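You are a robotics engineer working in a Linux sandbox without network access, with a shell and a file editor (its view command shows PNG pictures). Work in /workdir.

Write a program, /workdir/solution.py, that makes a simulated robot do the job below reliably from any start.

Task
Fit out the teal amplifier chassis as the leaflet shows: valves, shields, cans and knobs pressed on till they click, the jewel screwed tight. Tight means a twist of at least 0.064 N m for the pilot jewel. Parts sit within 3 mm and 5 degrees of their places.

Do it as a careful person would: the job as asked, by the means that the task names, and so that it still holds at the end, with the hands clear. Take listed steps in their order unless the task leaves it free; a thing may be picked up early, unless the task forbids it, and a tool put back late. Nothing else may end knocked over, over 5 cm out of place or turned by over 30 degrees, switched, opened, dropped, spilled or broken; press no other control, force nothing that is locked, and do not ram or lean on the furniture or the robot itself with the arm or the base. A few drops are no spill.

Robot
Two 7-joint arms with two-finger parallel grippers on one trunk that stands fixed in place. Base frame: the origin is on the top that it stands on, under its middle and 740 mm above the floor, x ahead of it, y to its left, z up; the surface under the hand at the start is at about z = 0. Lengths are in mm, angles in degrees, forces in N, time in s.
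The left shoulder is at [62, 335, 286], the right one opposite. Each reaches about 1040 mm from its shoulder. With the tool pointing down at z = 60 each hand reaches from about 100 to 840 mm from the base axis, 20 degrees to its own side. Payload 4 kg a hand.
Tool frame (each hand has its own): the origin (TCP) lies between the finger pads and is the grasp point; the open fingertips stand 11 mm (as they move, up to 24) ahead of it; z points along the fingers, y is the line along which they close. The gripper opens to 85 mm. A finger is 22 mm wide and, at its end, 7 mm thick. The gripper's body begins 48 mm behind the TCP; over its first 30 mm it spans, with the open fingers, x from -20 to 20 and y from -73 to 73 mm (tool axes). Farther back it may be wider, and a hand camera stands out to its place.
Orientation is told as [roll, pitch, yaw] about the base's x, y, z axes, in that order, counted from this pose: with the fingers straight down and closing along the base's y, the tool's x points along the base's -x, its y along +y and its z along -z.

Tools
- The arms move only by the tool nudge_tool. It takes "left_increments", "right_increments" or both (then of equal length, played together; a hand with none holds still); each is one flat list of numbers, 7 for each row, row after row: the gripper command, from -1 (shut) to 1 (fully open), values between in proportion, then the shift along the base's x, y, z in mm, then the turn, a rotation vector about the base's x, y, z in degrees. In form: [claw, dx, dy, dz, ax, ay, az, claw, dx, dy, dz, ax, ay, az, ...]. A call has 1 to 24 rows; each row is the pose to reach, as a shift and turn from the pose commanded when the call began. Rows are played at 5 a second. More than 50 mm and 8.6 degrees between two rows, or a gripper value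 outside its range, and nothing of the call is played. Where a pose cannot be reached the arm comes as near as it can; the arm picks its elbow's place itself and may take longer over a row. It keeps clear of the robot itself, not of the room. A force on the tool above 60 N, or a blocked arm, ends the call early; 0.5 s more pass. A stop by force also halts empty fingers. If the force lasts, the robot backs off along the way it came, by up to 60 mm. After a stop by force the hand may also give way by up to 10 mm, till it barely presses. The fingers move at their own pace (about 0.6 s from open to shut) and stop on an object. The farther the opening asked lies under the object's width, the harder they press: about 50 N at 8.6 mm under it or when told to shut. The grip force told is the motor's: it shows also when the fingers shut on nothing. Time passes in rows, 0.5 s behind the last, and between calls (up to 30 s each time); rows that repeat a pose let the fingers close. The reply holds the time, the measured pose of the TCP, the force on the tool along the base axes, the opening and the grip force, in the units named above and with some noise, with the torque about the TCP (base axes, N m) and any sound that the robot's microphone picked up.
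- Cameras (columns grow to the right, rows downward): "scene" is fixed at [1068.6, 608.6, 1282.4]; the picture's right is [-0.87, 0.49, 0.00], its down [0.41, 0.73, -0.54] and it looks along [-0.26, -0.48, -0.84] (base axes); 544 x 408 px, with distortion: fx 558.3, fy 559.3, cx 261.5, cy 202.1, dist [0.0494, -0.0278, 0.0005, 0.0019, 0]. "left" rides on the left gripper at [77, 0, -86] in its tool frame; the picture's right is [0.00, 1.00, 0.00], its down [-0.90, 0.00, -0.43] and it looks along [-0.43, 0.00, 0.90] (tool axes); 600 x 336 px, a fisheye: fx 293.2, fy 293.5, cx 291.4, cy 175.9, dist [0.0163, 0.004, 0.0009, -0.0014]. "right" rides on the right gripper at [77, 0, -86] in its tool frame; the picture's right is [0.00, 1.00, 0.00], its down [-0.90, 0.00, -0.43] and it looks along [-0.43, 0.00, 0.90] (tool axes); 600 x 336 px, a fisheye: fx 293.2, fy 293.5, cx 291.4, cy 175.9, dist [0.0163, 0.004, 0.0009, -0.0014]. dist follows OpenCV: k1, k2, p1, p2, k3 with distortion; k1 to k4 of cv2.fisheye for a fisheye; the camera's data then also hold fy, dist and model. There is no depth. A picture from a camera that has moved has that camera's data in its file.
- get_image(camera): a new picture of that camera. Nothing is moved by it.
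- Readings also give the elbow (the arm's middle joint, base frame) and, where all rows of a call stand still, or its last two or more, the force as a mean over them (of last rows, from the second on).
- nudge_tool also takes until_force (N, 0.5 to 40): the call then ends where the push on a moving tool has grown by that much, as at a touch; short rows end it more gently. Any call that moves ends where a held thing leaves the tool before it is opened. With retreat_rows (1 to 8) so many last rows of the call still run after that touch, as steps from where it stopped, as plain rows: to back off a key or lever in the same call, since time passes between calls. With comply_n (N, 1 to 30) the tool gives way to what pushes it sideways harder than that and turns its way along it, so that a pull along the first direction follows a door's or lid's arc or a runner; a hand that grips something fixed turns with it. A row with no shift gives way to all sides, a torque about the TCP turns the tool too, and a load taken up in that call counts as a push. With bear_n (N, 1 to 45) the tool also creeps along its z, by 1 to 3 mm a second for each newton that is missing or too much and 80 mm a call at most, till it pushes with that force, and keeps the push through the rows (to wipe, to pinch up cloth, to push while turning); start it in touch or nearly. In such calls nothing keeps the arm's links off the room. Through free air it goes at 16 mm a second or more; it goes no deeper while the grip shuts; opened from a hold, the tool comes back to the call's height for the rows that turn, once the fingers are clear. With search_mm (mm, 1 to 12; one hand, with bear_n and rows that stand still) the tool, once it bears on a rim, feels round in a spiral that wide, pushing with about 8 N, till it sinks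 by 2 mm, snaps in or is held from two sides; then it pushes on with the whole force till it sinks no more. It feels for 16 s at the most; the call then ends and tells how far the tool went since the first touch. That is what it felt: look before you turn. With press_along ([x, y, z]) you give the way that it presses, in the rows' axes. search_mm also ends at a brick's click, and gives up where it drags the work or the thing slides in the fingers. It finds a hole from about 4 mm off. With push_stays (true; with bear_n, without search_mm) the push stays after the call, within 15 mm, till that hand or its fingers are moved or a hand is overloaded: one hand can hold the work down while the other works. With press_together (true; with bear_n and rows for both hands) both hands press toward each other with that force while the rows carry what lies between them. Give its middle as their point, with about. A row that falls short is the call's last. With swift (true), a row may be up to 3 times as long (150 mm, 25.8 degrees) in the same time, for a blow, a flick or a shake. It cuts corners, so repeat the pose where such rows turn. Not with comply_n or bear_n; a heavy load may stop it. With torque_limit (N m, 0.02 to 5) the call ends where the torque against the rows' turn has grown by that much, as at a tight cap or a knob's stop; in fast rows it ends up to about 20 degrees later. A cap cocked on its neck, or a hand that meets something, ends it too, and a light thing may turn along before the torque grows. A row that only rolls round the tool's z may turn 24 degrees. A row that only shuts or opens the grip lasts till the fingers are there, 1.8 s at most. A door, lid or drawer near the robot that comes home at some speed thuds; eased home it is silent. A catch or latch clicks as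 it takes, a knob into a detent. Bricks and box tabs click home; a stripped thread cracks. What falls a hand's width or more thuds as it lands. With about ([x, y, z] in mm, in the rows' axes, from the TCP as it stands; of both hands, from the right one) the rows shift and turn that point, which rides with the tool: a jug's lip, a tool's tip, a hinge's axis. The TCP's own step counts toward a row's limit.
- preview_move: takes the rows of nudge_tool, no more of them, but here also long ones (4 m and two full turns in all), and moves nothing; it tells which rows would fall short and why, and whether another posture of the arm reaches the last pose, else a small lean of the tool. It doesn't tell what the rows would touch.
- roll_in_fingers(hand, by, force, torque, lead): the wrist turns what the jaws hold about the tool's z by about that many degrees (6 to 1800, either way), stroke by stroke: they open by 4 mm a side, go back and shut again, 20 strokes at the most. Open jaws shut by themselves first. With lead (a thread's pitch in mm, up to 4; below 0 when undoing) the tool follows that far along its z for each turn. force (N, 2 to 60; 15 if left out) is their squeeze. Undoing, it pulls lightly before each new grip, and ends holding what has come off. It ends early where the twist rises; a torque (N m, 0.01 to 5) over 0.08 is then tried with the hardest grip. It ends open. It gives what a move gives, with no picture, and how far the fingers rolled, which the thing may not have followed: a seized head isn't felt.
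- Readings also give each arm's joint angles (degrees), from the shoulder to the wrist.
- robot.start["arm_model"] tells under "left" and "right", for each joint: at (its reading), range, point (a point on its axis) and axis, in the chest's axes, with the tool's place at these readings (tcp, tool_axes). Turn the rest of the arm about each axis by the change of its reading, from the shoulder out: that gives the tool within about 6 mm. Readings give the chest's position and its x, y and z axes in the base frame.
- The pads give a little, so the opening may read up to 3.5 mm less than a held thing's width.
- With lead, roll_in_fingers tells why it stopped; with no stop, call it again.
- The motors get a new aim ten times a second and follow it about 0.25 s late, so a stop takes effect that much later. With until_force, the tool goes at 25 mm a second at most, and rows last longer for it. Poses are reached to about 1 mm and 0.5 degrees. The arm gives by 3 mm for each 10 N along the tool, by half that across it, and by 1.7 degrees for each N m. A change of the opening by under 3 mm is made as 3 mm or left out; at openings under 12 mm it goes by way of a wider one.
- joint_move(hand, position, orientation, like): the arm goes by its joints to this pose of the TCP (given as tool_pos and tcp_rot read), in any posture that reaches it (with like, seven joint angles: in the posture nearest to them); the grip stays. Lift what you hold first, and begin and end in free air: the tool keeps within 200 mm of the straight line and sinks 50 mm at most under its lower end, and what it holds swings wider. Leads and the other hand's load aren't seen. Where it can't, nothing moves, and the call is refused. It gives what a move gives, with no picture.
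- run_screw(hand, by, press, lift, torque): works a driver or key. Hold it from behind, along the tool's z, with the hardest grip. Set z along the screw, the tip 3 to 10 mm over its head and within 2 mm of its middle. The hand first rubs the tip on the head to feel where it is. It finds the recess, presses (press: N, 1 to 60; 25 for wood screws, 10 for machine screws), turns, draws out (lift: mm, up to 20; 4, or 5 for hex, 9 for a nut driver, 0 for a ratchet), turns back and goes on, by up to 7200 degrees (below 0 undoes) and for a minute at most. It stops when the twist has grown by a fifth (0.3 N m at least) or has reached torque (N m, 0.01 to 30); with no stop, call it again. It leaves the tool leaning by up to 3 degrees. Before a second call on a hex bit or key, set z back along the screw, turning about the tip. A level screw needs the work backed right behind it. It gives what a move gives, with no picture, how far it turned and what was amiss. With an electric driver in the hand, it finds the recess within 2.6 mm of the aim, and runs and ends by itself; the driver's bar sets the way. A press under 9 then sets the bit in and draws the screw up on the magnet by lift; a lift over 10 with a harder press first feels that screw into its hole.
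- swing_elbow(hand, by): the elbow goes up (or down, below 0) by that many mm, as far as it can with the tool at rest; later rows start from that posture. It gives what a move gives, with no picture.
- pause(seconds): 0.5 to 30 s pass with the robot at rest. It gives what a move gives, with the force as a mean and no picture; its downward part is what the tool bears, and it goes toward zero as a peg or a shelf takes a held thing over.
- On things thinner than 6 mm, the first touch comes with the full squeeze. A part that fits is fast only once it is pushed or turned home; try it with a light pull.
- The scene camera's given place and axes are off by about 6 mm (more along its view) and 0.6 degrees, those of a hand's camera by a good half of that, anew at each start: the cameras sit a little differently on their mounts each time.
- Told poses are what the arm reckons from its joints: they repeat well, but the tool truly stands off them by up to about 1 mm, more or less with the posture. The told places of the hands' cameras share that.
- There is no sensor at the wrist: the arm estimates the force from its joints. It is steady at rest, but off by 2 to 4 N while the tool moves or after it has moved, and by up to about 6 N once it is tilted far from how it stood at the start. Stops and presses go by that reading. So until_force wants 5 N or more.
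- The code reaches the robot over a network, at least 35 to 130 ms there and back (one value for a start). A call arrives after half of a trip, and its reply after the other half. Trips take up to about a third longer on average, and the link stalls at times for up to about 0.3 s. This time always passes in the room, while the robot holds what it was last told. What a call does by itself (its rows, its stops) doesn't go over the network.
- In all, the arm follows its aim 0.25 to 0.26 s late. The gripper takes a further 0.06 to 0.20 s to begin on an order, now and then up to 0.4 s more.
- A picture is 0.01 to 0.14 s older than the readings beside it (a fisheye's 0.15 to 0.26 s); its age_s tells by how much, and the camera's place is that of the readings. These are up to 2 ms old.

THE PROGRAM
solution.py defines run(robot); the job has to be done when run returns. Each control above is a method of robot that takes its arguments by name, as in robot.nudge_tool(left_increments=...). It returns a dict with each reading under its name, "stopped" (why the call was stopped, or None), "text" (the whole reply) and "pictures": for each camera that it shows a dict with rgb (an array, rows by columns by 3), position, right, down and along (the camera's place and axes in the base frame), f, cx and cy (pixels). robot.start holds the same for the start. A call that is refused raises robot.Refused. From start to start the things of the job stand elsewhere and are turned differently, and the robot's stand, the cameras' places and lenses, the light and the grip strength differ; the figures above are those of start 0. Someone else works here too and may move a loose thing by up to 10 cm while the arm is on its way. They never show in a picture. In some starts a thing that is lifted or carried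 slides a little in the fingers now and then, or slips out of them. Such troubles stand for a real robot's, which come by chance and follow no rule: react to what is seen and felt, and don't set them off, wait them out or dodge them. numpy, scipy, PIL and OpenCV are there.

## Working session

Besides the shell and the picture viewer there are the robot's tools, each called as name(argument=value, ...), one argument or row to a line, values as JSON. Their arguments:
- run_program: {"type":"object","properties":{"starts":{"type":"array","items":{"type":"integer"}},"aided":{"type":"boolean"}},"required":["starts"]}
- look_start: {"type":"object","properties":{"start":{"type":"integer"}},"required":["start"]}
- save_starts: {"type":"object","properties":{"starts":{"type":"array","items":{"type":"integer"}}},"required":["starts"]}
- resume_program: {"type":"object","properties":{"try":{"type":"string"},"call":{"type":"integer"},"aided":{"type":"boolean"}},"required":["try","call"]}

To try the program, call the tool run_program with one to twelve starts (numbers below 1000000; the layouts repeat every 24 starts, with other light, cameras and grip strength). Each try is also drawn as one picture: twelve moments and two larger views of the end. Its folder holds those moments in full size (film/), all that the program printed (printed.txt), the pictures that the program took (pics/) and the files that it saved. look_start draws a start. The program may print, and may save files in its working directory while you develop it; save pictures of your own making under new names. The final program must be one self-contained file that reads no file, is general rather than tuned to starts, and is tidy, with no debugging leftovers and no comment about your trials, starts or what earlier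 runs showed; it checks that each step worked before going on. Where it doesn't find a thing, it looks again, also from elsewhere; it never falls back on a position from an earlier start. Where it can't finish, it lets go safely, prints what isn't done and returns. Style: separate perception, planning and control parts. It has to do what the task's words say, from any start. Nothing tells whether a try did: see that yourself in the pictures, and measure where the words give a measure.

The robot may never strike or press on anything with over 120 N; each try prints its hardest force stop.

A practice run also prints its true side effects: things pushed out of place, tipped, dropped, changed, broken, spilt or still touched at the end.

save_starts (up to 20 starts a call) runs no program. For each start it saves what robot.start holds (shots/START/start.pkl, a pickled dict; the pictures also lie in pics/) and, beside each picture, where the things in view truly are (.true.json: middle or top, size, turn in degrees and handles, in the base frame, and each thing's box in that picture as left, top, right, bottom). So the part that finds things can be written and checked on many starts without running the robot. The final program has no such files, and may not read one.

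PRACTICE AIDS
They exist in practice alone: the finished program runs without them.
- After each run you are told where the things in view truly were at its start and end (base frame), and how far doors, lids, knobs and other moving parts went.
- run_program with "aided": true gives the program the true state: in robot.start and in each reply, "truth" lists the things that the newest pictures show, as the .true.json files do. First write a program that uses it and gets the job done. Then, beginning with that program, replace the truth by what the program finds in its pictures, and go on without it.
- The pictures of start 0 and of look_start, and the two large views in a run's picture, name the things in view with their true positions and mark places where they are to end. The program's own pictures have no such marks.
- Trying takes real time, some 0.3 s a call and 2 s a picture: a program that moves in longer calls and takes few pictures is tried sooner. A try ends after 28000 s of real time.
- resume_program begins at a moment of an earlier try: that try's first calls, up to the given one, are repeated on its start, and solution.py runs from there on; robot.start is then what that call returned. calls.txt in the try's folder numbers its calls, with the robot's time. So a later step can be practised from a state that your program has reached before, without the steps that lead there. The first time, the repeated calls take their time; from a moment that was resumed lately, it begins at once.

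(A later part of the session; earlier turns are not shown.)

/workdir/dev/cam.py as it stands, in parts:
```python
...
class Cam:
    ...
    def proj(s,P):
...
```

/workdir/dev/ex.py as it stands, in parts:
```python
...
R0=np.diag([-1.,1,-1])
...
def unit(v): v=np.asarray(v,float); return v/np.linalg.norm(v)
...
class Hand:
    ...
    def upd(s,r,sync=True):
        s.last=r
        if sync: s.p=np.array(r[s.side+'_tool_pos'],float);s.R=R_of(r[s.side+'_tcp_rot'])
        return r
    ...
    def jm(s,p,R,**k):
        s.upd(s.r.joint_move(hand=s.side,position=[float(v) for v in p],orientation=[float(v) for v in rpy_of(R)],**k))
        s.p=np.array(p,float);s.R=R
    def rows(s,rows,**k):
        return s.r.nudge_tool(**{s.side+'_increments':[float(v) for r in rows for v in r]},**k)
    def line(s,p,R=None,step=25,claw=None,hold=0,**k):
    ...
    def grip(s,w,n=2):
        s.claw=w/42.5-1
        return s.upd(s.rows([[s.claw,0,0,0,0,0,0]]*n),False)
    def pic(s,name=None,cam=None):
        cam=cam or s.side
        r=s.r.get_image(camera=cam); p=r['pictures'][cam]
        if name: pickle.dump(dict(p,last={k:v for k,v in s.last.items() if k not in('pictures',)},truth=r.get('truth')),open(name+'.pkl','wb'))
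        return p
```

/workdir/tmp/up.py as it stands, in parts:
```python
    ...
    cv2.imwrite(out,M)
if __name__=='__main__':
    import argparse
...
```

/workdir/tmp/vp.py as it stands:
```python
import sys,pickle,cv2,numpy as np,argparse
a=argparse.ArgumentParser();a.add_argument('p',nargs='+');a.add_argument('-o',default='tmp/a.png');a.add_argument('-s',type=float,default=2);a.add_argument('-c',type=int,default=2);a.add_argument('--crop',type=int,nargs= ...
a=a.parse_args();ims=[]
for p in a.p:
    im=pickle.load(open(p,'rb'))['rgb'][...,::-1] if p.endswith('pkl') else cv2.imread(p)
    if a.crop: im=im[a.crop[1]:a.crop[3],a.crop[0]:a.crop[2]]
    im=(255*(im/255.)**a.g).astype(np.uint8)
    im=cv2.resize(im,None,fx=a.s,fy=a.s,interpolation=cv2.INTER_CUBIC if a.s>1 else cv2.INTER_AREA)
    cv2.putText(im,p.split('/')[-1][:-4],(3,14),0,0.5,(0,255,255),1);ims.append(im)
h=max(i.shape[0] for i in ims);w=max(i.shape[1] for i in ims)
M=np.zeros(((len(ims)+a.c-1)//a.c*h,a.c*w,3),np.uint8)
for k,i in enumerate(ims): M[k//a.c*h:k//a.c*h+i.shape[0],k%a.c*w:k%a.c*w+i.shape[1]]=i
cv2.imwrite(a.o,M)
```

run_program(
  starts=[0],
)

```text
start 0: the program ran to its end; ended at 167 s after 74 calls; force stops 0; side effects: none; picture: runs/005_start0/film.png
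truly, at the start (base frame, mm): valve amplifier chassis middle [580.0, 24.0, 62.0], turned 13.0 degrees; small valve middle [463.0, 369.0, 10.0], turned 87.0 degrees; small valve middle [671.0, 194.0, 22.0], turned 172.0 degrees; small valve middle [679.0, 272.0, 22.0], turned 97.0 degrees; valve shield middle [618.0, 274.0, 25.0], turned 146.0 degrees; valve shield middle [624.0, 328.0, 25.0], turned -59.0 degrees; valve shield middle [450.0, -268.0, 25.0], turned 153.0 degrees; power valve middle [510.0, -462.0, 18.0], turned 136.0 degrees; power valve middle [539.0, 382.0, 18.0], turned 92.0 degrees; rectifier valve middle [614.0, -441.0, 16.0], turned -83.0 degrees; capacitor can middle [567.0, -335.0, 28.0], turned -75.0 degrees; capacitor can middle [689.0, -451.0, 16.0], turned -179.0 degrees; control knob middle [749.0, -433.0, 16.0], turned -127.0 degrees; control knob middle [727.0, -292.0, 22.0], turned -12.0 degrees; control knob middle [497.0, 266.0, 22.0], turned 31.0 degrees; control knob middle [691.0, 371.0, 12.0], turned -179.0 degrees
truly, at the end (base frame, mm): valve amplifier chassis middle [580.0, 24.0, 62.0], turned 13.0 degrees; small valve middle [463.0, 369.0, 10.0], turned 87.0 degrees; small valve middle [671.0, 194.0, 22.0], turned 172.0 degrees; small valve middle [679.0, 272.0, 22.0], turned 97.0 degrees; valve shield middle [618.0, 274.0, 25.0], turned 146.0 degrees; valve shield middle [624.0, 328.0, 25.0], turned -59.0 degrees; valve shield middle [450.0, -268.0, 25.0], turned 153.0 degrees; power valve middle [510.0, -462.0, 18.0], turned 136.0 degrees; power valve middle [539.0, 382.0, 18.0], turned 92.0 degrees; rectifier valve middle [614.0, -441.0, 16.0], turned -83.0 degrees; capacitor can middle [567.0, -335.0, 28.0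], turned -75.0 degrees; capacitor can middle [689.0, -451.0, 16.0], turned -179.0 degrees; control knob middle [749.0, -433.0, 16.0], turned -127.0 degrees; control knob middle [727.0, -292.0, 22.0], turned -12.0 degrees; control knob middle [497.0, 266.0, 22.0], turned 31.0 degrees; control knob middle [691.0, 371.0, 12.0], turned -179.0 degrees
 [0.7, 0.3, 0.7] w 85.2 g 0.1 stop None ["right joints allow a turn about the tool's z of: [250.0, -140.0]"]
c09 t 89.2 p [568.3, 19.8, 184.4] rot [0.2, 24.8, -179.7] F [-0.2, 1.3, -0.1] w 85.2 g 0.0 stop None ["right joints allow a turn about the tool's z of: [180.0, -260.0]"]
c10 t 94.7 p [553.3, -26.9, 170.2] rot [-0.2, -20.1, 45.2] F [-0.9, -2.1, 1.6] w 85.2 g 0.0 stop None ["right joints allow a turn about the tool's z of: [60.0, -360.0]"]
c11 t 108.2 p [630.1, -10.0, 181.3] rot [-0.2, 30.0, -45.2] F [1.1, -1.0, 0.3] w 85.2 g 0.0 stop None ["right joints allow a turn about the tool's z of: [290.0, -60.0]"]
c12 refused it found no way there; nothing moved
c13 refused it found no way there; nothing moved
c14 t 112.5 p [680.3, 41.3, 188.5] rot [-0.2, 10.0, -89.9] F [-0.9, -1.7, 1.6] w 85.2 g 0.1 stop None ["right joints allow a turn about the tool's z of: [240.0, -110.0]"]
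c15 t 118.5 p [648.7, 40.0, 184.2] rot [0.0, 24.7, -179.9] F [0.6, -0.4, 1.1] w 85.2 g 0.0 stop None ["right joints allow a turn about the tool's z of: [170.0, -240.0]"]
c16 t 125.6 p [633.7, -6.3, 170.2] rot [-0.1, -20.1, 45.3] F [0.0, -2.2, 1.0] w 85.2 g 0.0 stop None ["right joints allow a turn about the tool's z of: [50.0, -360.0]"]
c17 refused it found no way there; nothing moved
r18 t 128.8 p [509.7, -350.3, 139.9] rot [0.0, 14.9, -0.2] F [-0.4, -0.9, 0.7] w 85.2 g 0.0 stop None ["right joints allow a turn about the tool's z of: [50.0, -360.0]"]
r19 t 132.9 p [500.0, -352.0, 140.6] rot [0.1, 10.1, 89.9] F [1.4, -1.1, 1.6] w 85.2 g 0.0 stop None ["right joints allow a turn about the tool's z of: [140.0, -320.0]"]
r20 t 142.7 p [500.1, -348.1, 140.3] rot [-0.1, 10.1, -90.0] F [-1.0, 0.5, 0.8] w 85.2 g 0.1 stop None ["right joints allow a turn about the tool's z of: [330.0, -140.0]"]
r21 t 148.1 p [438.3, -372.5, 122.2] rot [0.1, -19.9, 19.9] F [-0.7, -0.6, 1.3] w 85.2 g 0.1 stop None ["right joints allow a turn about the tool's z of: [360.0, -40.0]"]
it found no way there; nothing moved
H t 157.8 p [499.9, -40.0, 250.2] rot [0.0, 0.0, -89.8] F [-0.9, -1.3, 0.5] w 85.2 g 0.0 stop None ["right joints allow a turn about the tool's z of: [270.0, -160.0]"]
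H t 160.0 p [499.9, -40.0, 250.2] rot [0.0, 0.0, -89.8] F [-1.0, -1.4, 0.6] w 40.0 g 0.1 stop None ["right joints allow a turn about the tool's z of: [270.0, -160.0]"]
H t 161.8 p [499.9, -40.0, 250.2] rot [0.0, 0.0, -89.8] F [-0.9, -1.4, 0.4] w 20.0 g 0.1 stop None ["right joints allow a turn about the tool's z of: [270.0, -160.0]"]
```

```bash
cd /workdir && cat > tmp/geo2.py <<'E'
import sys,glob; sys.path.insert(0,'/workdir/dev')
from cam import *; from ex import *
from scipy.optimize import least_squares
from scipy.ndimage import map_coordinates,gaussian_filter
views=[pickle.load(open(f,'rb')) for f in sorted(glob.glob('runs/005_start0/c*.pkl'))]
cams=[Cam(v) for v in views]
base=[(c.pos.copy(),c.R.copy()) for c in cams]
S=np.array([[-56,62,66,17.5,10],[12,62,66,17.5,10],[80,62,66,17.5,10],[-138,-6,66,17.5,10],[-68,-6,66,17.5,10],[0,0,63,12,6.5],[62,0,63,12,6.5],[124,0,63,12,6.5]],float)
Rz=rot([0,0,1],13);o=np.array([580,24,0.])
th=np.linspace(0,2*np.pi,40,endpoint=False);U=np.stack([np.cos(th),np.sin(th),0*th],-1)
def setcal(x):
    for c,(p,R) in zip(cams,base):
        c.pos=p+R@x[:3];c.R=R@Rot.from_rotvec(x[3:6],degrees=True).as_matrix()
x=np.r_[np.zeros(6),S.ravel()]
G=[gaussian_filter(np.log(c.rgb[...,0]+20.),.6) for c in cams]
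for it,rng in enumerate((5,4,3,2,1.5,1.5)):
    setcal(x);S=x[6:].reshape(-1,5);obs=[]
    for i,c in enumerate(cams):
        for j,s in enumerate(S):
            C=Rz@s[:3]+o
            uc=c.proj(C)
            if not(30<uc[0]<570 and 25<uc[1]<(200 if abs(uc[0]-291)>60 else 290)): continue
            v=unit(c.pos-C)
            if v[2]<.6: continue
            for k,sg in ((3,-1),(4,1)):
                ok=(U@v*sg>-0.02) if k==3 else (U@v>-0.02)   # only silhouette-side edges
                P=C+U[ok]*s[k];a=c.proj(P);b=c.proj(P+U[ok]*.1);n=b-a;n/=np.linalg.norm(n,axis=1,keepdims=True)
                t=np.arange(-rng*1.5,rng*1.5+.01,.1);q=a[:,None]+n[:,None]*t[None,:,None]
                g=np.gradient(map_coordinates(gaussian_filter(c.rgb[...,0].astype(float),.5),[q[...,1],q[...,0]],order=3),axis=1)*sg
                m=g.argmax(1);good=(g.max(1)>1.5)&(m>0)&(m<len(t)-1)
                obs.append((i,j,k,U[ok][good],q[np.arange(len(m)),m][good],n[good]))
    def res(x):
        setcal(x);S=x[6:].reshape(-1,5)
        return np.concatenate([((cams[i].proj(Rz@S[j,:3]+o+u*S[j,k])-q)*n).sum(1) for i,j,k,u,q,n in obs]+[x[:3]/30,x[3:6]/3])
    r=least_squares(res,x,loss='soft_l1',f_scale=.4);x=r.x
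    print(it,len(r.fun),np.median(abs(r.fun)).round(2),x[:6].round(2))
print(x[6:].reshape(-1,5).round(2))
setcal(x);pickle.dump(x[:6],open('tmp/cal0r.pkl','wb'))
out=[]
for z in (58,66):
    acc=0;wt=0
    gx,gy=np.meshgrid(np.arange(-200,200,.25),np.arange(110,-110,-.25));st=[]
    for C in cams:
        uv=C.proj(np.stack([gx,gy,gx*0+z],-1)@Rz.T+o).astype('f4')
        w=((uv[...,1]>0)&(uv[...,1]<215)&(uv[...,0]>0)&(uv[...,0]<599))[...,None]
        acc=acc+w*cv2.remap(C.rgb,uv,None,cv2.INTER_LINEAR).astype('f4');wt=wt+w
    out.append((acc/np.maximum(wt,1)).astype('u1')[...,::-1])
cv2.imwrite('tmp/a.png',out[0])
E
python3 tmp/geo2.py
```

```text
0 2474 0.79 [-1.29  3.9   4.43  0.25  0.35  0.27]
1 2881 0.18 [-0.08  4.35  3.88  0.21  0.05  0.29]
2 2929 0.16 [-0.09  4.41  3.86  0.23  0.05  0.29]
3 2929 0.19 [-0.08  4.42  3.86  0.23  0.05  0.29]
4 2929 0.15 [-0.08  4.41  3.85  0.23  0.05  0.29]
5 2929 0.15 [-0.07  4.41  3.85  0.23  0.05  0.29]
[[ -57.14   64.94   69.07   16.61   10.01]
 [  10.89   65.38   68.79   16.63    9.98]
 [  78.98   65.89   68.91   16.58   10.  ]
 [-140.7    -5.68   68.74   16.54   10.05]
 [ -72.64   -5.19   68.85   16.61    9.98]
 [  -0.67    1.32   64.76   11.3     6.43]
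 [  61.45    1.76   64.91   11.23    6.45]
 [ 123.42    2.24   65.01   11.29    6.42]]
```

View /workdir/tmp/a.png

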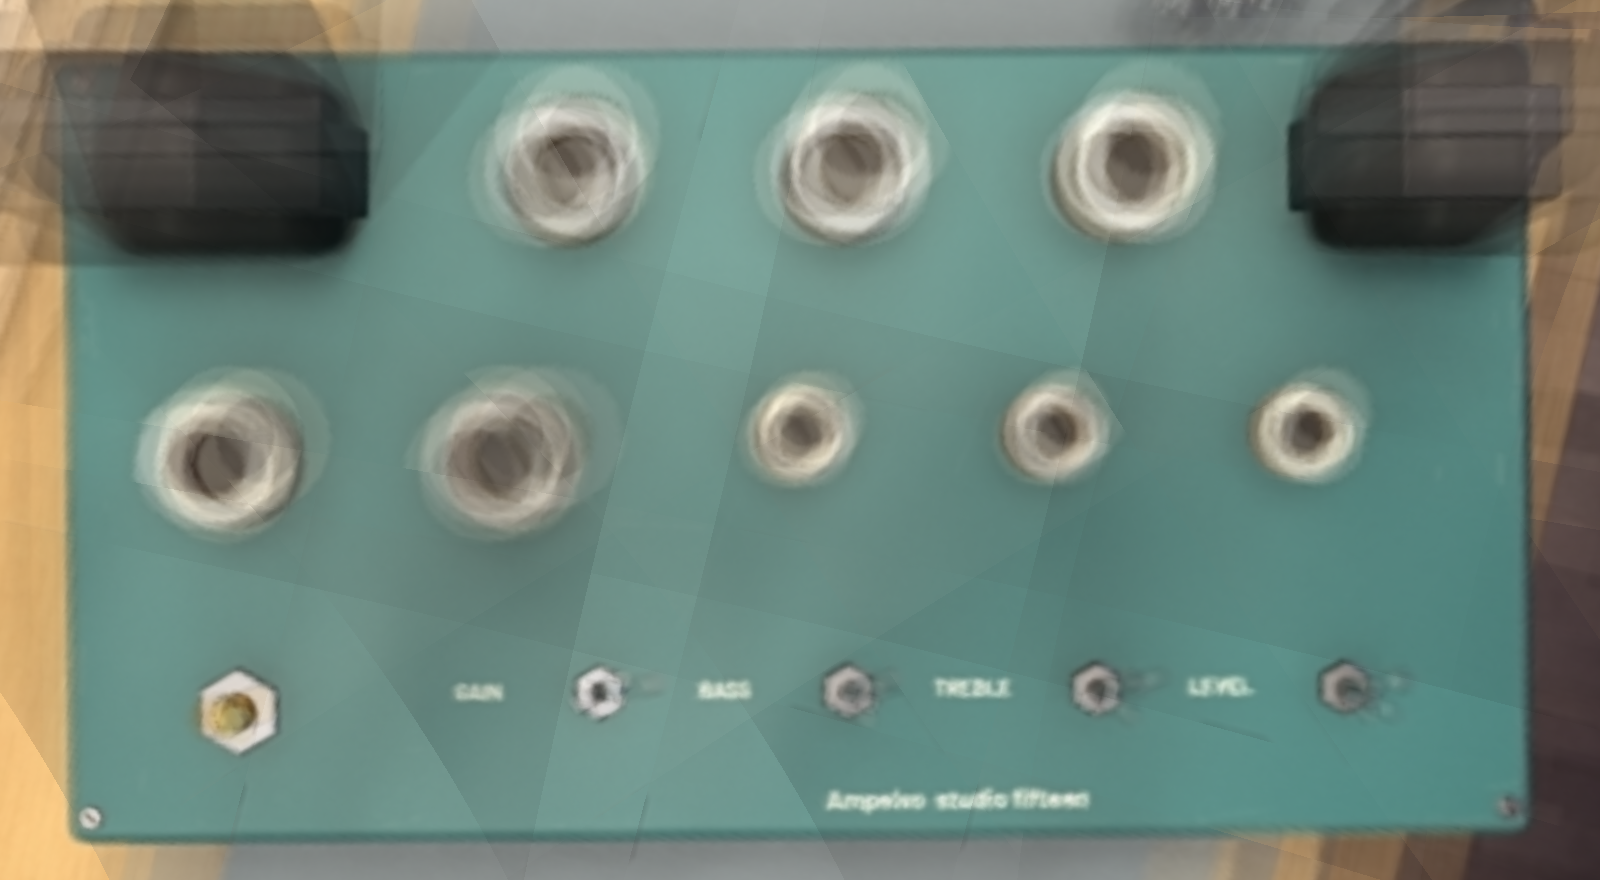

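```bash
cd /workdir && cat > tmp/prof.py <<'E'
import sys,glob; sys.path.insert(0,'/workdir/dev')
from cam import *; from ex import *
def load(f,cal=None):
    c=Cam(pickle.load(open(f,'rb')))
    if cal is not None:
        c.pos=c.pos+c.R@cal[:3];c.R=c.R@Rot.from_rotvec(cal[3:6],degrees=True).as_matrix()
    return c
def prof(c,o,a,lo,hi,w,s=8,g=.75):
    o=np.array(o,float);a=unit(a);e=unit(np.cross(a,c.pos-o))
    gx,gy=np.meshgrid(np.arange(-w,w,1/s),np.arange(hi,lo,-1/s))
    uv=c.proj(o+gx[...,None]*e+gy[...,None]*a).astype('f4')
    im=cv2.remap(c.rgb,uv,None,cv2.INTER_CUBIC)[...,::-1];im=(255*(im/255.)**g).astype('u1').copy()
    for z in range(int(np.ceil(lo/5)*5),int(hi),5):
        y=int((hi-z)*s);cv2.line(im,(0,y),(12,y),(0,255,255),1);cv2.putText(im,str(z),(13,y+4),0,.35,(0,255,255),1)
        for x in range(-int(w//5*5),int(w),5): cv2.circle(im,(int((x+w)*s),y),1,(0,255,0) if x else (0,0,255),-1)
    return im
def hs(ims):
    h=max(i.shape[0] for i in ims);return np.hstack([np.pad(i,((0,h-i.shape[0]),(0,4),(0,0))) for i in ims])
def hd(a,t=90): return [np.cos(np.radians(a))*np.sin(np.radians(t)),np.sin(np.radians(a))*np.sin(np.radians(t)),np.cos(np.radians(t))]
if __name__=='__main__':
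    cal=pickle.load(open('tmp/cal0r.pkl','rb'));d='runs/004_start0/'
    ims=[prof(load(d+'pv.pkl',cal),[510,-462,18],hd(46,93),-52,52,24),prof(load(d+'rv.pkl',cal),[614,-441,16],hd(7,93),-52,52,22),
     prof(load(d+'cc.pkl',cal),[567,-335,28],hd(195,91),-52,52,22),prof(load(d+'sh.pkl',cal),[450,-268,25],hd(243),-52,52,20),
     prof(load(d+'sv.pkl'),[671,194,22],hd(262,91),-52,52,18),prof(load(d+'kn2.pkl'),[691,371,12],hd(91,93),-52,52,20)]
    cv2.imwrite('tmp/a.png',hs(ims))
    Rz=rot([0,0,1],13.42);o=np.array([580,24,0.])+rot([0,0,1],13)@[-.67,1.32,0]
    cs=[load(f,cal) for f in sorted(glob.glob('runs/005_start0/[cr]*.pkl'))+glob.glob(d+'ch*.pkl')]
    ims=[]
    for p,lo,hi,w in ((Rz@[-50,-64,0]+o,45,90,14),(Rz@[-140,-68,0]+o,45,90,16),(Rz@[0,0,0]+o,45,90,16),(Rz@[-72,-6,0]+o,45,90,22),([616,-261,0],0,45,16),([727,-292,0],0,45,18)):
        p=np.array(p,float);q=p+[0,0,lo+15]
        def sc(c):
            u=c.proj(q);v=unit(c.pos-q)
            return (20<u[0]<580 and 20<u[1]<210)*(1-v[2]**2)/np.linalg.norm(c.pos-q)**1.3
        ims.append(prof(max(cs,key=sc),p,[0,0,1],lo,hi,w))
    cv2.imwrite('tmp/b.png',hs(ims))
E
python3 tmp/prof.py
```

```text
(no output)
```

View /workdir/tmp/a.png

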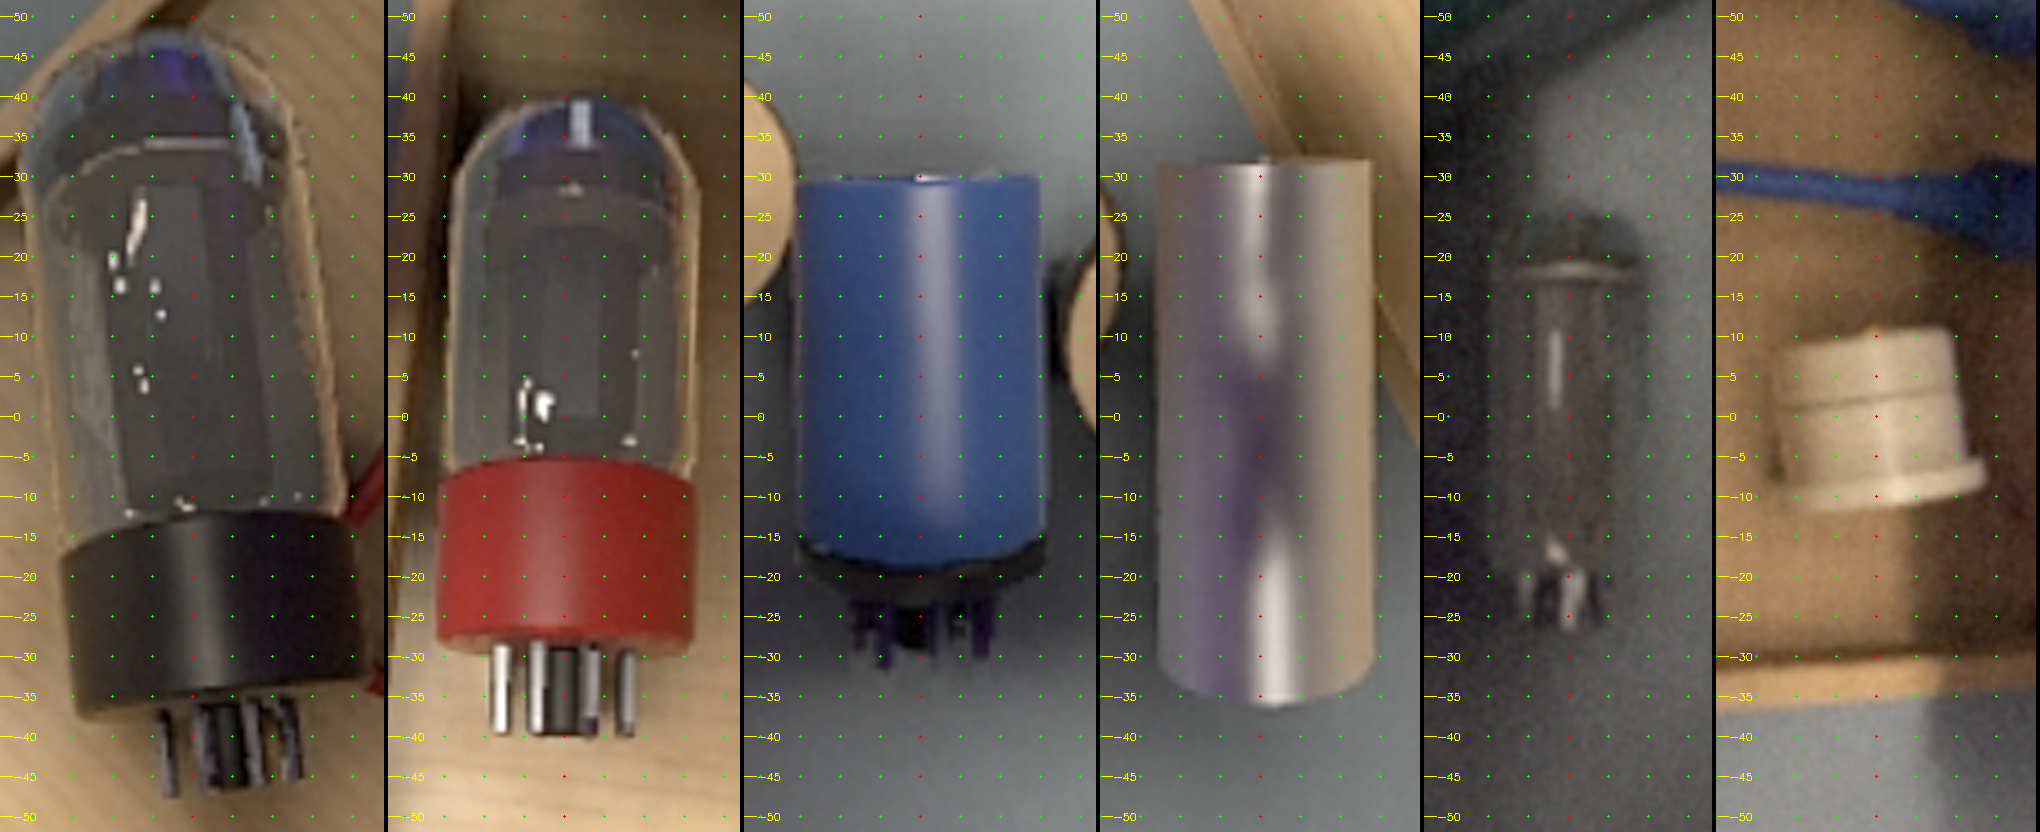

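View /workdir/tmp/b.png

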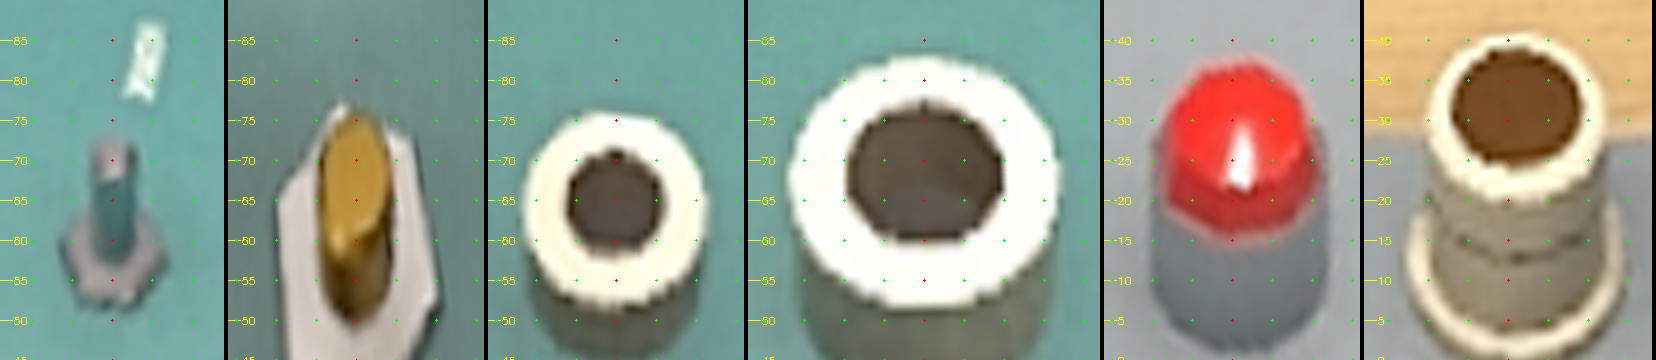

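```bash
cd /workdir && cat >> dev/ex.py <<'E'
def brief(h,tag):
    r=h.last;k=h.side
    extra=[l for l in r['text'].split('\n') if not l.startswith(('left_','right_','chest','time','left joints','right joints'))]
    print(tag,'t',r['time'],r[k+'_tool_pos'],r[k+'_tcp_rot'],'F',r[k+'_force'],'w',r[k+'_width'],'g',r[k+'_gripper_force'],*( [r['stopped']] if r['stopped'] else []),*extra)
E
cat > solution.py <<'E'
import sys; sys.path.insert(0,'/workdir/dev')
from ex import *
def run(robot):
    L=Hand(robot,'left');H=Hand(robot,'right')
    H.jm([450,-330,330],R0)
    L.line([525,270,200]);L.grip(60);L.line([525,270,82]);L.grip(0,5);brief(L,'grip')
    L.line([525,270,170]);L.pic('h0');L.line([551,90,170])
    for k,off in enumerate((0,1,2,3,4,-2,-3)):
        L.line([551+off,90,141]);brief(L,'above %s'%off)
        if k==0: L.pic('h1')
        L.line([551+off,90,118],step=2,until_force=8);brief(L,'  touch')
        if k in(0,3,4):
            r=L.upd(L.rows([[L.claw,0,0,0,0,0,0]]*5,bear_n=30,search_mm=5));brief(L,'  search')
            if k==0: print(r.keys())
        else:
            for f in (15,30):
                r=L.upd(L.rows([[L.claw,0,0,0,0,0,0]]*5,bear_n=f));brief(L,'  bear%d'%f)
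        if k==0: L.pic('h2')
        L.line(L.p+[0,0,15],step=1,until_force=40);brief(L,'  pull')
        L.line([551,90,150]);brief(L,'  up')
E
```

```text
(no output)
```

run_program(
  starts=[6],
)

```text
start 6: the program ran to its end; ended at 139 s after 49 calls; force stops 0; side effects: va power1 is still touched; picture: runs/006_start6/film.png
truly, at the start (base frame, mm): valve amplifier chassis middle [615.0, 10.0, 62.0], turned 90.0 degrees; small valve middle [587.0, 385.0, 22.0], turned 173.0 degrees; small valve middle [673.0, 405.0, 10.0], turned 92.0 degrees; small valve middle [580.0, 237.0, 22.0], turned 75.0 degrees; valve shield middle [547.0, 406.0, 13.0], turned 88.0 degrees; valve shield middle [582.0, 297.0, 25.0], turned 105.0 degrees; valve shield middle [792.0, -199.0, 25.0], turned -104.0 degrees; power valve middle [779.0, -399.0, 18.0], turned 112.0 degrees; power valve middle [525.0, 270.0, 60.0], turned -90.0 degrees; rectifier valve middle [437.0, -273.0, 16.0], turned -120.0 degrees; capacitor can middle [618.0, -407.0, 16.0], turned -94.0 degrees; capacitor can middle [670.0, -401.0, 20.0], turned -141.0 degrees; control knob middle [744.0, -216.0, 22.0], turned -78.0 degrees; control knob middle [750.0, -271.0, 22.0], turned 22.0 degrees; control knob middle [672.0, 292.0, 22.0], turned -50.0 degrees; control knob middle [740.0, 280.0, 22.0], turned -75.0 degrees
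truly, at the end (base frame, mm): valve amplifier chassis middle [615.0, 10.0, 62.0], turned 90.0 degrees; small valve middle [587.0, 385.0, 22.0], turned 172.0 degrees; small valve middle [673.0, 405.0, 10.0], turned 92.0 degrees; small valve middle [580.0, 236.0, 22.0], turned 75.0 degrees; valve shield middle [547.0, 406.0, 13.0], turned 88.0 degrees; valve shield middle [582.0, 297.0, 25.0], turned 105.0 degrees; valve shield middle [792.0, -199.0, 25.0], turned -104.0 degrees; power valve middle [779.0, -399.0, 18.0], turned 112.0 degrees; power valve middle [526.0, 91.0, 128.0], turned -95.0 degrees; rectifier valve middle [437.0, -273.0, 16.0], turned -120.0 degrees; capacitor can middle [617.0, -415.0, 16.0], turned 103.0 degrees; capacitor can middle [667.0, -404.0, 16.0], turned -152.0 degrees; control knob middle [744.0, -216.0, 22.0], turned -78.0 degrees; control knob middle [750.0, -271.0, 22.0], turned 22.0 degrees; control knob middle [672.0, 292.0, 22.0], turned -50.0 degrees; control knob middle [740.0, 280.0, 22.0], turned -75.0 degrees
 -0.1] F [-1.1, 0.1, 0.4] w 35.3 g 48.6
  touch t 57.2 [554.2, 91.1, 116.0] [1.0, 8.1, -0.1] F [-0.5, 1.4, 0.8] w 35.3 g 48.4
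  bear15 t 58.7 [552.4, 90.2, 110.6] [0.9, 8.5, -0.2] F [-4.5, 3.5, 14.6] w 35.3 g 49.2
  bear30 t 60.3 [552.7, 88.6, 106.8] [0.4, 8.2, -0.2] F [-3.5, 1.9, 25.8] w 35.3 g 48.7
  pull t 63.8 [550.5, 90.3, 106.4] [0.8, 8.1, -0.2] F [-1.2, -0.6, 3.7] w 35.3 g 48.5
  up t 64.8 [550.9, 91.4, 148.2] [0.9, 8.0, -0.1] F [1.0, 1.0, -1.4] w 35.3 g 48.9
above 3 t 65.5 [554.0, 90.9, 138.1] [1.0, 8.0, -0.1] F [-0.8, 1.5, -1.2] w 35.3 g 48.5
  touch t 68.4 [553.9, 91.1, 115.4] [1.0, 8.0, -0.1] F [-2.2, 0.0, -0.9] w 35.3 g 49.1
  search t 86.2 [555.9, 95.9, 107.0] [1.2, 8.5, -0.1] F [-5.0, 5.3, 9.0] w 35.3 g 48.8 the left tool went since the first touch: [3.5, 4.3, 0.4]
  pull t 89.7 [556.4, 94.4, 117.0] [0.9, 8.0, -0.1] F [-1.2, 2.4, -1.6] w 35.3 g 48.5
  up t 90.6 [551.1, 90.0, 149.7] [0.9, 8.0, -0.1] F [0.1, 0.5, -1.0] w 35.3 g 48.9
above 4 t 91.4 [555.2, 90.3, 140.4] [1.0, 8.0, -0.1] F [-0.8, 0.9, -0.6] w 35.3 g 48.4
  touch t 94.3 [555.5, 90.2, 117.1] [1.0, 8.0, -0.1] F [-0.4, 2.3, -0.8] w 35.3 g 49.1
  search t 112.0 [557.2, 96.7, 106.8] [1.2, 8.6, -0.7] F [-3.7, 5.4, 9.3] w 35.3 g 49.1 the left tool went since the first touch: [3.5, 6.4, 0.2]
  pull t 115.6 [557.5, 94.4, 116.5] [0.9, 8.1, -0.7] F [-0.7, 0.9, -2.2] w 35.3 g 48.7
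  up t 116.5 [551.6, 90.0, 150.3] [0.9, 8.1, -0.7] F [-2.1, 2.7, -1.0] w 35.3 g 48.3
above -2 t 117.3 [548.7, 90.3, 140.6] [0.9, 8.1, -0.7] F [1.0, 1.8, -0.5] w 35.3 g 48.6
  touch t 120.2 [548.8, 89.9, 118.1] [0.9, 8.1, -0.7] F [-0.6, 1.2, -1.1] w 35.3 g 48.3
  bear15 t 121.7 [546.7, 90.2, 105.0] [0.8, 8.2, -0.7] F [-2.3, 3.8, 13.8] w 35.3 g 49.2
  bear30 t 123.3 [546.7, 90.2, 105.0] [0.8, 8.3, -0.8] F [-4.7, 7.0, 31.8] w 35.3 g 49.4
  pull t 126.8 [545.1, 89.7, 104.7] [0.8, 8.1, -0.7] F [-0.3, 2.8, 7.0] w 35.3 g 48.9
  up t 127.8 [550.1, 91.4, 145.7] [0.9, 8.1, -0.7] F [-1.1, 1.6, -0.1] w 35.3 g 48.9
above -3 t 128.5 [546.9, 91.3, 136.0] [0.9, 8.1, -0.7] F [1.6, 2.4, 0.7] w 35.3 g 48.9
  touch t 131.4 [547.3, 90.7, 113.8] [0.9, 8.1, -0.7] F [-0.5, 1.4, -0.4] w 35.3 g 48.7
  bear15 t 133.0 [545.2, 91.2, 103.5] [1.0, 8.3, -0.7] F [-4.9, 3.9, 16.7] w 35.3 g 48.9
  bear30 t 134.5 [545.1, 91.2, 103.5] [0.9, 8.1, -0.7] F [-5.3, 5.1, 30.9] w 35.3 g 48.8
  pull t 138.0 [543.4, 90.9, 103.2] [0.9, 8.1, -0.6] F [-1.4, 1.2, 4.4] w 35.3 g 47.9
  up t 139.0 [551.2, 90.2, 148.4] [0.9, 8.1, -0.7] F [-0.4, 2.0, -1.8] w 35.3 g 48.7
```

```bash
cd /workdir; cat $(ls -d runs/* | tail -1)/printed.txt | head -24
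```

```text
grip t 8.5 [524.8, 270.2, 82.2] [-0.1, 0.1, 0.0] F [0.0, 1.0, -0.8] w 36.1 g 48.8
above 0 t 12.9 [550.8, 89.8, 144.8] [0.1, 0.2, 0.0] F [-2.1, 2.4, 6.5] w 37.2 g 48.7
  touch t 14.4 [551.0, 89.7, 144.7] [0.2, 0.0, 0.1] F [0.2, 0.9, 1.1] w 37.2 g 48.8 stopped in row 4 (left hand): the force on the tool changed by as much as was asked; the commanded pose now lies on the row's line, as far along as the tool got stopped in row 4 (left hand): the force on the tool changed by as much as was asked; the commanded pose now lies on the row's line, as far along as the tool got
  search t 37.1 [497.5, 86.4, 71.2] [1.0, 8.0, -0.1] F [-0.2, 2.0, -1.6] w 35.3 g 49.1 the left tool went since the first touch: [-54.0, -3.0, -73.4]
dict_keys(['stopped', 'text', 'time', 'left_tool_pos', 'left_tcp_rot', 'left_force', 'left_mean force', 'left_ft_torque', 'left_width', 'left_gripper_force', 'left_joint angles', 'left_elbow', 'right_tool_pos', 'right_tcp_rot', 'right_force', 'right_mean force', 'right_ft_torque', 'right_width', 'right_gripper_force', 'right_joint angles', 'right_elbow', "left joints allow a turn about the tool's z of", 'the left tool went since the first touch', 'chest position', 'chest axes', 'pictures'])
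  pull t 40.7 [496.7, 86.5, 86.3] [0.9, 8.0, -0.1] F [-0.2, 1.7, 0.0] w 35.3 g 48.7
  up t 42.0 [550.9, 90.1, 150.2] [1.0, 8.2, -0.1] F [-1.2, 1.0, -1.9] w 35.3 g 48.8
above 1 t 42.8 [552.6, 89.9, 140.7] [0.9, 8.1, -0.1] F [-2.0, 2.1, -1.3] w 35.3 g 48.9
  touch t 46.0 [552.8, 89.5, 124.4] [1.0, 8.1, -0.1] F [-0.9, 2.4, -0.7] w 35.3 g 48.6 stopped in row 12 (left hand): the force on the tool changed by as much as was asked; the commanded pose now lies on the row's line, as far along as the tool got stopped in row 12 (left hand): the force on the tool changed by as much as was asked; the commanded pose now lies on the row's line, as far along as the tool got
  bear15 t 47.5 [553.4, 89.9, 123.7] [0.9, 8.2, -0.1] F [1.3, 2.9, 14.1] w 35.3 g 49.2
  bear30 t 49.0 [546.5, 88.4, 107.7] [0.7, 8.8, -0.4] F [-9.0, 3.6, 28.1] w 35.3 g 48.5
  pull t 52.6 [546.2, 89.5, 108.0] [0.8, 8.3, -0.3] F [-3.2, 0.6, 4.4] w 35.3 g 48.9
  up t 53.5 [552.2, 90.5, 148.3] [0.9, 8.1, -0.1] F [-0.2, 1.2, -2.0] w 35.3 g 48.9
above 2 t 54.3 [554.3, 90.7, 139.7] [1.0, 8.1, -0.1] F [-1.1, 0.1, 0.4] w 35.3 g 48.6
  touch t 57.2 [554.2, 91.1, 116.0] [1.0, 8.1, -0.1] F [-0.5, 1.4, 0.8] w 35.3 g 48.4
  bear15 t 58.7 [552.4, 90.2, 110.6] [0.9, 8.5, -0.2] F [-4.5, 3.5, 14.6] w 35.3 g 49.2
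  bear30 t 60.3 [552.7, 88.6, 106.8] [0.4, 8.2, -0.2] F [-3.5, 1.9, 25.8] w 35.3 g 48.7
  pull t 63.8 [550.5, 90.3, 106.4] [0.8, 8.1, -0.2] F [-1.2, -0.6, 3.7] w 35.3 g 48.5
  up t 64.8 [550.9, 91.4, 148.2] [0.9, 8.0, -0.1] F [1.0, 1.0, -1.4] w 35.3 g 48.9
above 3 t 65.5 [554.0, 90.9, 138.1] [1.0, 8.0, -0.1] F [-0.8, 1.5, -1.2] w 35.3 g 48.5
  touch t 68.4 [553.9, 91.1, 115.4] [1.0, 8.0, -0.1] F [-2.2, 0.0, -0.9] w 35.3 g 49.1
  search t 86.2 [555.9, 95.9, 107.0] [1.2, 8.5, -0.1] F [-5.0, 5.3, 9.0] w 35.3 g 48.8 the left tool went since the first touch: [3.5, 4.3, 0.4]
  pull t 89.7 [556.4, 94.4, 117.0] [0.9, 8.0, -0.1] F [-1.2, 2.4, -1.6] w 35.3 g 48.5
  up t 90.6 [551.1, 90.0, 149.7] [0.9, 8.0, -0.1] F [0.1, 0.5, -1.0] w 35.3 g 48.9
```

```bash
cd /workdir && python3 tmp/vp.py runs/006_start6/h?.pkl -s 0.9 -c 3
```

```text
(no output)
```

View /workdir/tmp/a.png

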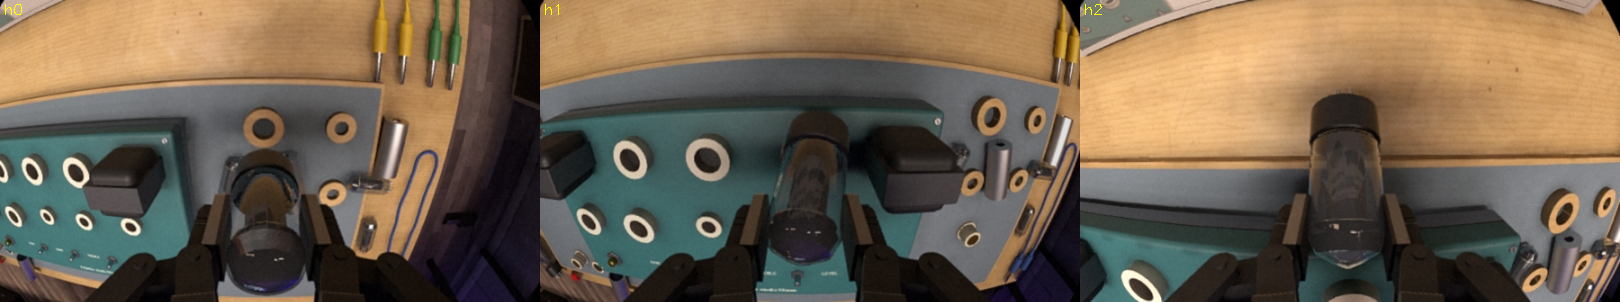

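```bash
cd /workdir && sed -i 's/L.line(\[525,270,170\]);L.pic(.h0.);L.line(\[551,90,170\])/L.line([525,270,200]);L.pic("h0");L.line([551,90,200])/; s/if k in(0,3,4):/if k in(3,4):/' solution.py && python3 - <<'E'
s=open('/workdir/dev/ex.py').read()
s=s.replace("""*( [r['stopped']] if r['stopped'] else []),*extra)""","""*[e[:90] for e in extra])""")
open('/workdir/dev/ex.py','w').write(s)
E
```

```text
(no output)
```

run_program(
  starts=[6],
)

```text
start 6: the program ran to its end; ended at 89 s after 50 calls; force stops 0; side effects: va power1 is still touched; picture: runs/007_start6/film.png
truly, at the start (base frame, mm): valve amplifier chassis middle [615.0, 10.0, 62.0], turned 90.0 degrees; small valve middle [587.0, 385.0, 22.0], turned 173.0 degrees; small valve middle [673.0, 405.0, 10.0], turned 92.0 degrees; small valve middle [580.0, 237.0, 22.0], turned 75.0 degrees; valve shield middle [547.0, 406.0, 13.0], turned 88.0 degrees; valve shield middle [582.0, 297.0, 25.0], turned 105.0 degrees; valve shield middle [792.0, -199.0, 25.0], turned -104.0 degrees; power valve middle [779.0, -399.0, 18.0], turned 112.0 degrees; power valve middle [525.0, 270.0, 60.0], turned -90.0 degrees; rectifier valve middle [437.0, -273.0, 16.0], turned -120.0 degrees; capacitor can middle [618.0, -407.0, 16.0], turned -94.0 degrees; capacitor can middle [670.0, -401.0, 20.0], turned -141.0 degrees; control knob middle [744.0, -216.0, 22.0], turned -78.0 degrees; control knob middle [750.0, -271.0, 22.0], turned 22.0 degrees; control knob middle [672.0, 292.0, 22.0], turned -50.0 degrees; control knob middle [740.0, 280.0, 22.0], turned -75.0 degrees
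truly, at the end (base frame, mm): valve amplifier chassis middle [615.0, 10.0, 62.0], turned 90.0 degrees; small valve middle [587.0, 385.0, 22.0], turned 172.0 degrees; small valve middle [673.0, 405.0, 10.0], turned 92.0 degrees; small valve middle [580.0, 236.0, 22.0], turned 75.0 degrees; valve shield middle [547.0, 406.0, 13.0], turned 88.0 degrees; valve shield middle [582.0, 297.0, 25.0], turned 105.0 degrees; valve shield middle [792.0, -199.0, 25.0], turned -104.0 degrees; power valve middle [779.0, -399.0, 18.0], turned 112.0 degrees; power valve middle [549.0, 90.0, 126.0], turned -90.0 degrees; rectifier valve middle [437.0, -273.0, 16.0], turned -120.0 degrees; capacitor can middle [618.0, -408.0, 16.0], turned -94.0 degrees; capacitor can middle [669.0, -402.0, 19.0], turned -143.0 degrees; control knob middle [744.0, -216.0, 22.0], turned -78.0 degrees; control knob middle [750.0, -271.0, 22.0], turned 22.0 degrees; control knob middle [672.0, 292.0, 22.0], turned -50.0 degrees; control knob middle [740.0, 280.0, 22.0], turned -75.0 degrees
-0.1, -0.1, -0.1] F [-0.9, 2.2, 3.3] w 36.1 g 49.4
  touch t 44.0 [551.5, 91.1, 137.7] [-0.2, -0.3, -0.1] F [-0.6, 1.2, 0.5] w 36.1 g 48.9 stopped in row 4 (left hand): the force on the tool changed by as much as was asked; the c
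  search t 48.7 [549.2, 89.8, 126.7] [-0.1, 0.1, 0.0] F [-0.6, 1.0, -0.3] w 36.1 g 48.6 the left tool went since the first touch: [-2.9, -1.0, -11.0] heard: snap stopped in row 5 (left hand): it sank and bears again, or is held from two sides; the comm
  pull t 52.2 [549.4, 89.9, 141.4] [0.0, 0.1, 0.0] F [-1.5, 0.1, -0.4] w 36.1 g 48.5 heard: pop
  up t 53.0 [551.1, 90.4, 150.0] [-0.1, 0.1, 0.0] F [0.4, 1.2, -1.6] w 36.1 g 48.8
above 4 t 53.7 [554.5, 89.9, 140.3] [0.0, 0.2, 0.0] F [0.3, 0.7, -1.3] w 36.1 g 48.8
  touch t 55.4 [554.8, 89.6, 137.7] [0.0, 0.1, 0.0] F [-0.3, 0.6, 1.1] w 36.1 g 49.0 stopped in row 6 (left hand): the force on the tool changed by as much as was asked; the c
  search t 64.6 [559.5, 97.2, 137.6] [-0.1, -0.3, 0.0] F [0.1, 0.5, 6.0] w 36.1 g 48.7 the left tool went since the first touch: [4.2, 8.0, 0.0]
  pull t 68.1 [558.0, 97.5, 148.5] [0.0, 0.1, 0.0] F [-0.2, 0.6, -1.1] w 36.1 g 49.3
  up t 68.8 [551.5, 90.5, 149.8] [0.0, 0.1, 0.0] F [-0.6, 0.3, -0.6] w 36.1 g 48.8
above -2 t 69.6 [548.7, 90.4, 140.5] [0.0, 0.1, -0.1] F [-0.9, 1.5, -1.1] w 36.1 g 48.8
  touch t 71.6 [549.8, 89.9, 132.4] [-0.1, 0.1, 0.0] F [-0.8, 0.1, -3.8] w 36.1 g 48.8 stopped in row 8 (left hand): the force on the tool changed by as much as was asked; the c
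  bear15 t 73.2 [549.8, 89.8, 131.1] [0.0, -0.1, 0.0] F [-3.9, 3.5, 15.7] w 36.1 g 48.7
  bear30 t 74.7 [549.3, 89.6, 126.6] [0.1, -0.3, 0.0] F [-11.5, 6.8, 29.4] w 36.1 g 48.8 heard: snap
  pull t 78.2 [549.5, 89.7, 126.6] [0.0, -0.2, 0.0] F [-4.2, 2.3, 5.6] w 36.1 g 49.0
  up t 79.1 [550.4, 90.8, 145.4] [0.0, 0.2, 0.0] F [-0.9, -0.6, -1.8] w 36.1 g 49.2 heard: pop
above -3 t 79.9 [547.2, 90.1, 137.2] [0.0, 0.1, 0.0] F [-0.4, 1.3, 1.2] w 36.1 g 48.5
  touch t 81.2 [547.4, 90.0, 137.2] [0.0, 0.2, 0.0] F [-1.6, 0.5, 0.2] w 36.1 g 48.9 stopped in row 4 (left hand): the force on the tool changed by as much as was asked; the c
  bear15 t 82.8 [548.5, 89.3, 137.0] [0.0, 0.2, 0.0] F [-2.9, 2.2, 14.3] w 36.1 g 48.7
  bear30 t 84.3 [549.0, 89.6, 126.2] [0.0, -0.6, 0.1] F [-7.0, 5.9, 27.3] w 36.1 g 48.6 heard: snap
  pull t 87.9 [549.0, 89.7, 126.2] [-0.1, -0.6, 0.0] F [1.3, 1.0, 1.9] w 36.1 g 49.2
  up t 88.6 [549.0, 90.3, 147.6] [0.0, 0.3, -0.1] F [-0.4, 0.9, -1.9] w 36.1 g 48.9 heard: pop
```

```bash
cd /workdir; cat $(ls -d runs/* | tail -1)/printed.txt | head -14
```

```text
grip t 8.5 [524.9, 270.3, 82.4] [-0.1, 0.1, 0.0] F [-0.5, -0.9, -0.2] w 36.1 g 48.8
above 0 t 13.5 [550.6, 89.7, 140.4] [-0.1, 0.1, 0.0] F [1.2, 2.0, -1.4] w 36.1 g 49.4
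  touch t 15.1 [551.3, 88.9, 137.9] [-0.1, 0.1, 0.0] F [-1.6, 1.2, 0.4] w 36.1 g 48.7 stopped in row 5 (left hand): the force on the tool changed by as much as was asked; the c
  bear15 t 16.7 [551.7, 88.6, 137.9] [-0.2, -0.4, 0.0] F [-2.7, 1.3, 13.1] w 36.1 g 48.9
  bear30 t 18.2 [552.8, 88.4, 138.1] [-0.3, -0.5, -0.1] F [-5.6, 1.8, 30.2] w 36.1 g 49.1
  pull t 21.8 [552.2, 89.3, 138.3] [-0.2, -0.3, 0.0] F [-0.5, -0.1, 4.9] w 36.1 g 49.0
  up t 22.5 [549.9, 90.7, 145.1] [-0.1, 0.1, 0.0] F [-1.1, 0.0, -1.1] w 36.1 g 48.6
above 1 t 23.2 [549.0, 89.9, 137.1] [-0.2, 0.3, -0.1] F [-3.0, 0.5, 0.5] w 36.1 g 48.6
  touch t 25.1 [549.7, 90.2, 132.4] [-0.2, 0.7, -0.1] F [-2.7, 0.1, -0.3] w 36.1 g 49.2 stopped in row 6 (left hand): the force on the tool changed by as much as was asked; the c
  bear15 t 26.6 [549.3, 90.0, 131.2] [-0.1, 0.3, -0.1] F [-7.2, 2.3, 14.6] w 36.1 g 48.8
  bear30 t 28.1 [549.0, 89.8, 126.9] [0.0, 0.1, -0.1] F [-13.3, 4.2, 29.6] w 36.1 g 48.9 heard: snap
  pull t 31.7 [549.1, 89.8, 126.9] [-0.1, 0.2, -0.2] F [-5.4, 0.7, 5.8] w 36.1 g 48.8
  up t 32.4 [553.0, 92.2, 146.4] [-0.1, 0.1, 0.0] F [-0.3, 1.2, -2.6] w 36.1 g 49.0 heard: pop
above 2 t 33.1 [554.1, 91.4, 138.9] [-0.1, 0.0, -0.1] F [-0.3, 1.4, -1.1] w 36.1 g 48.4
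```

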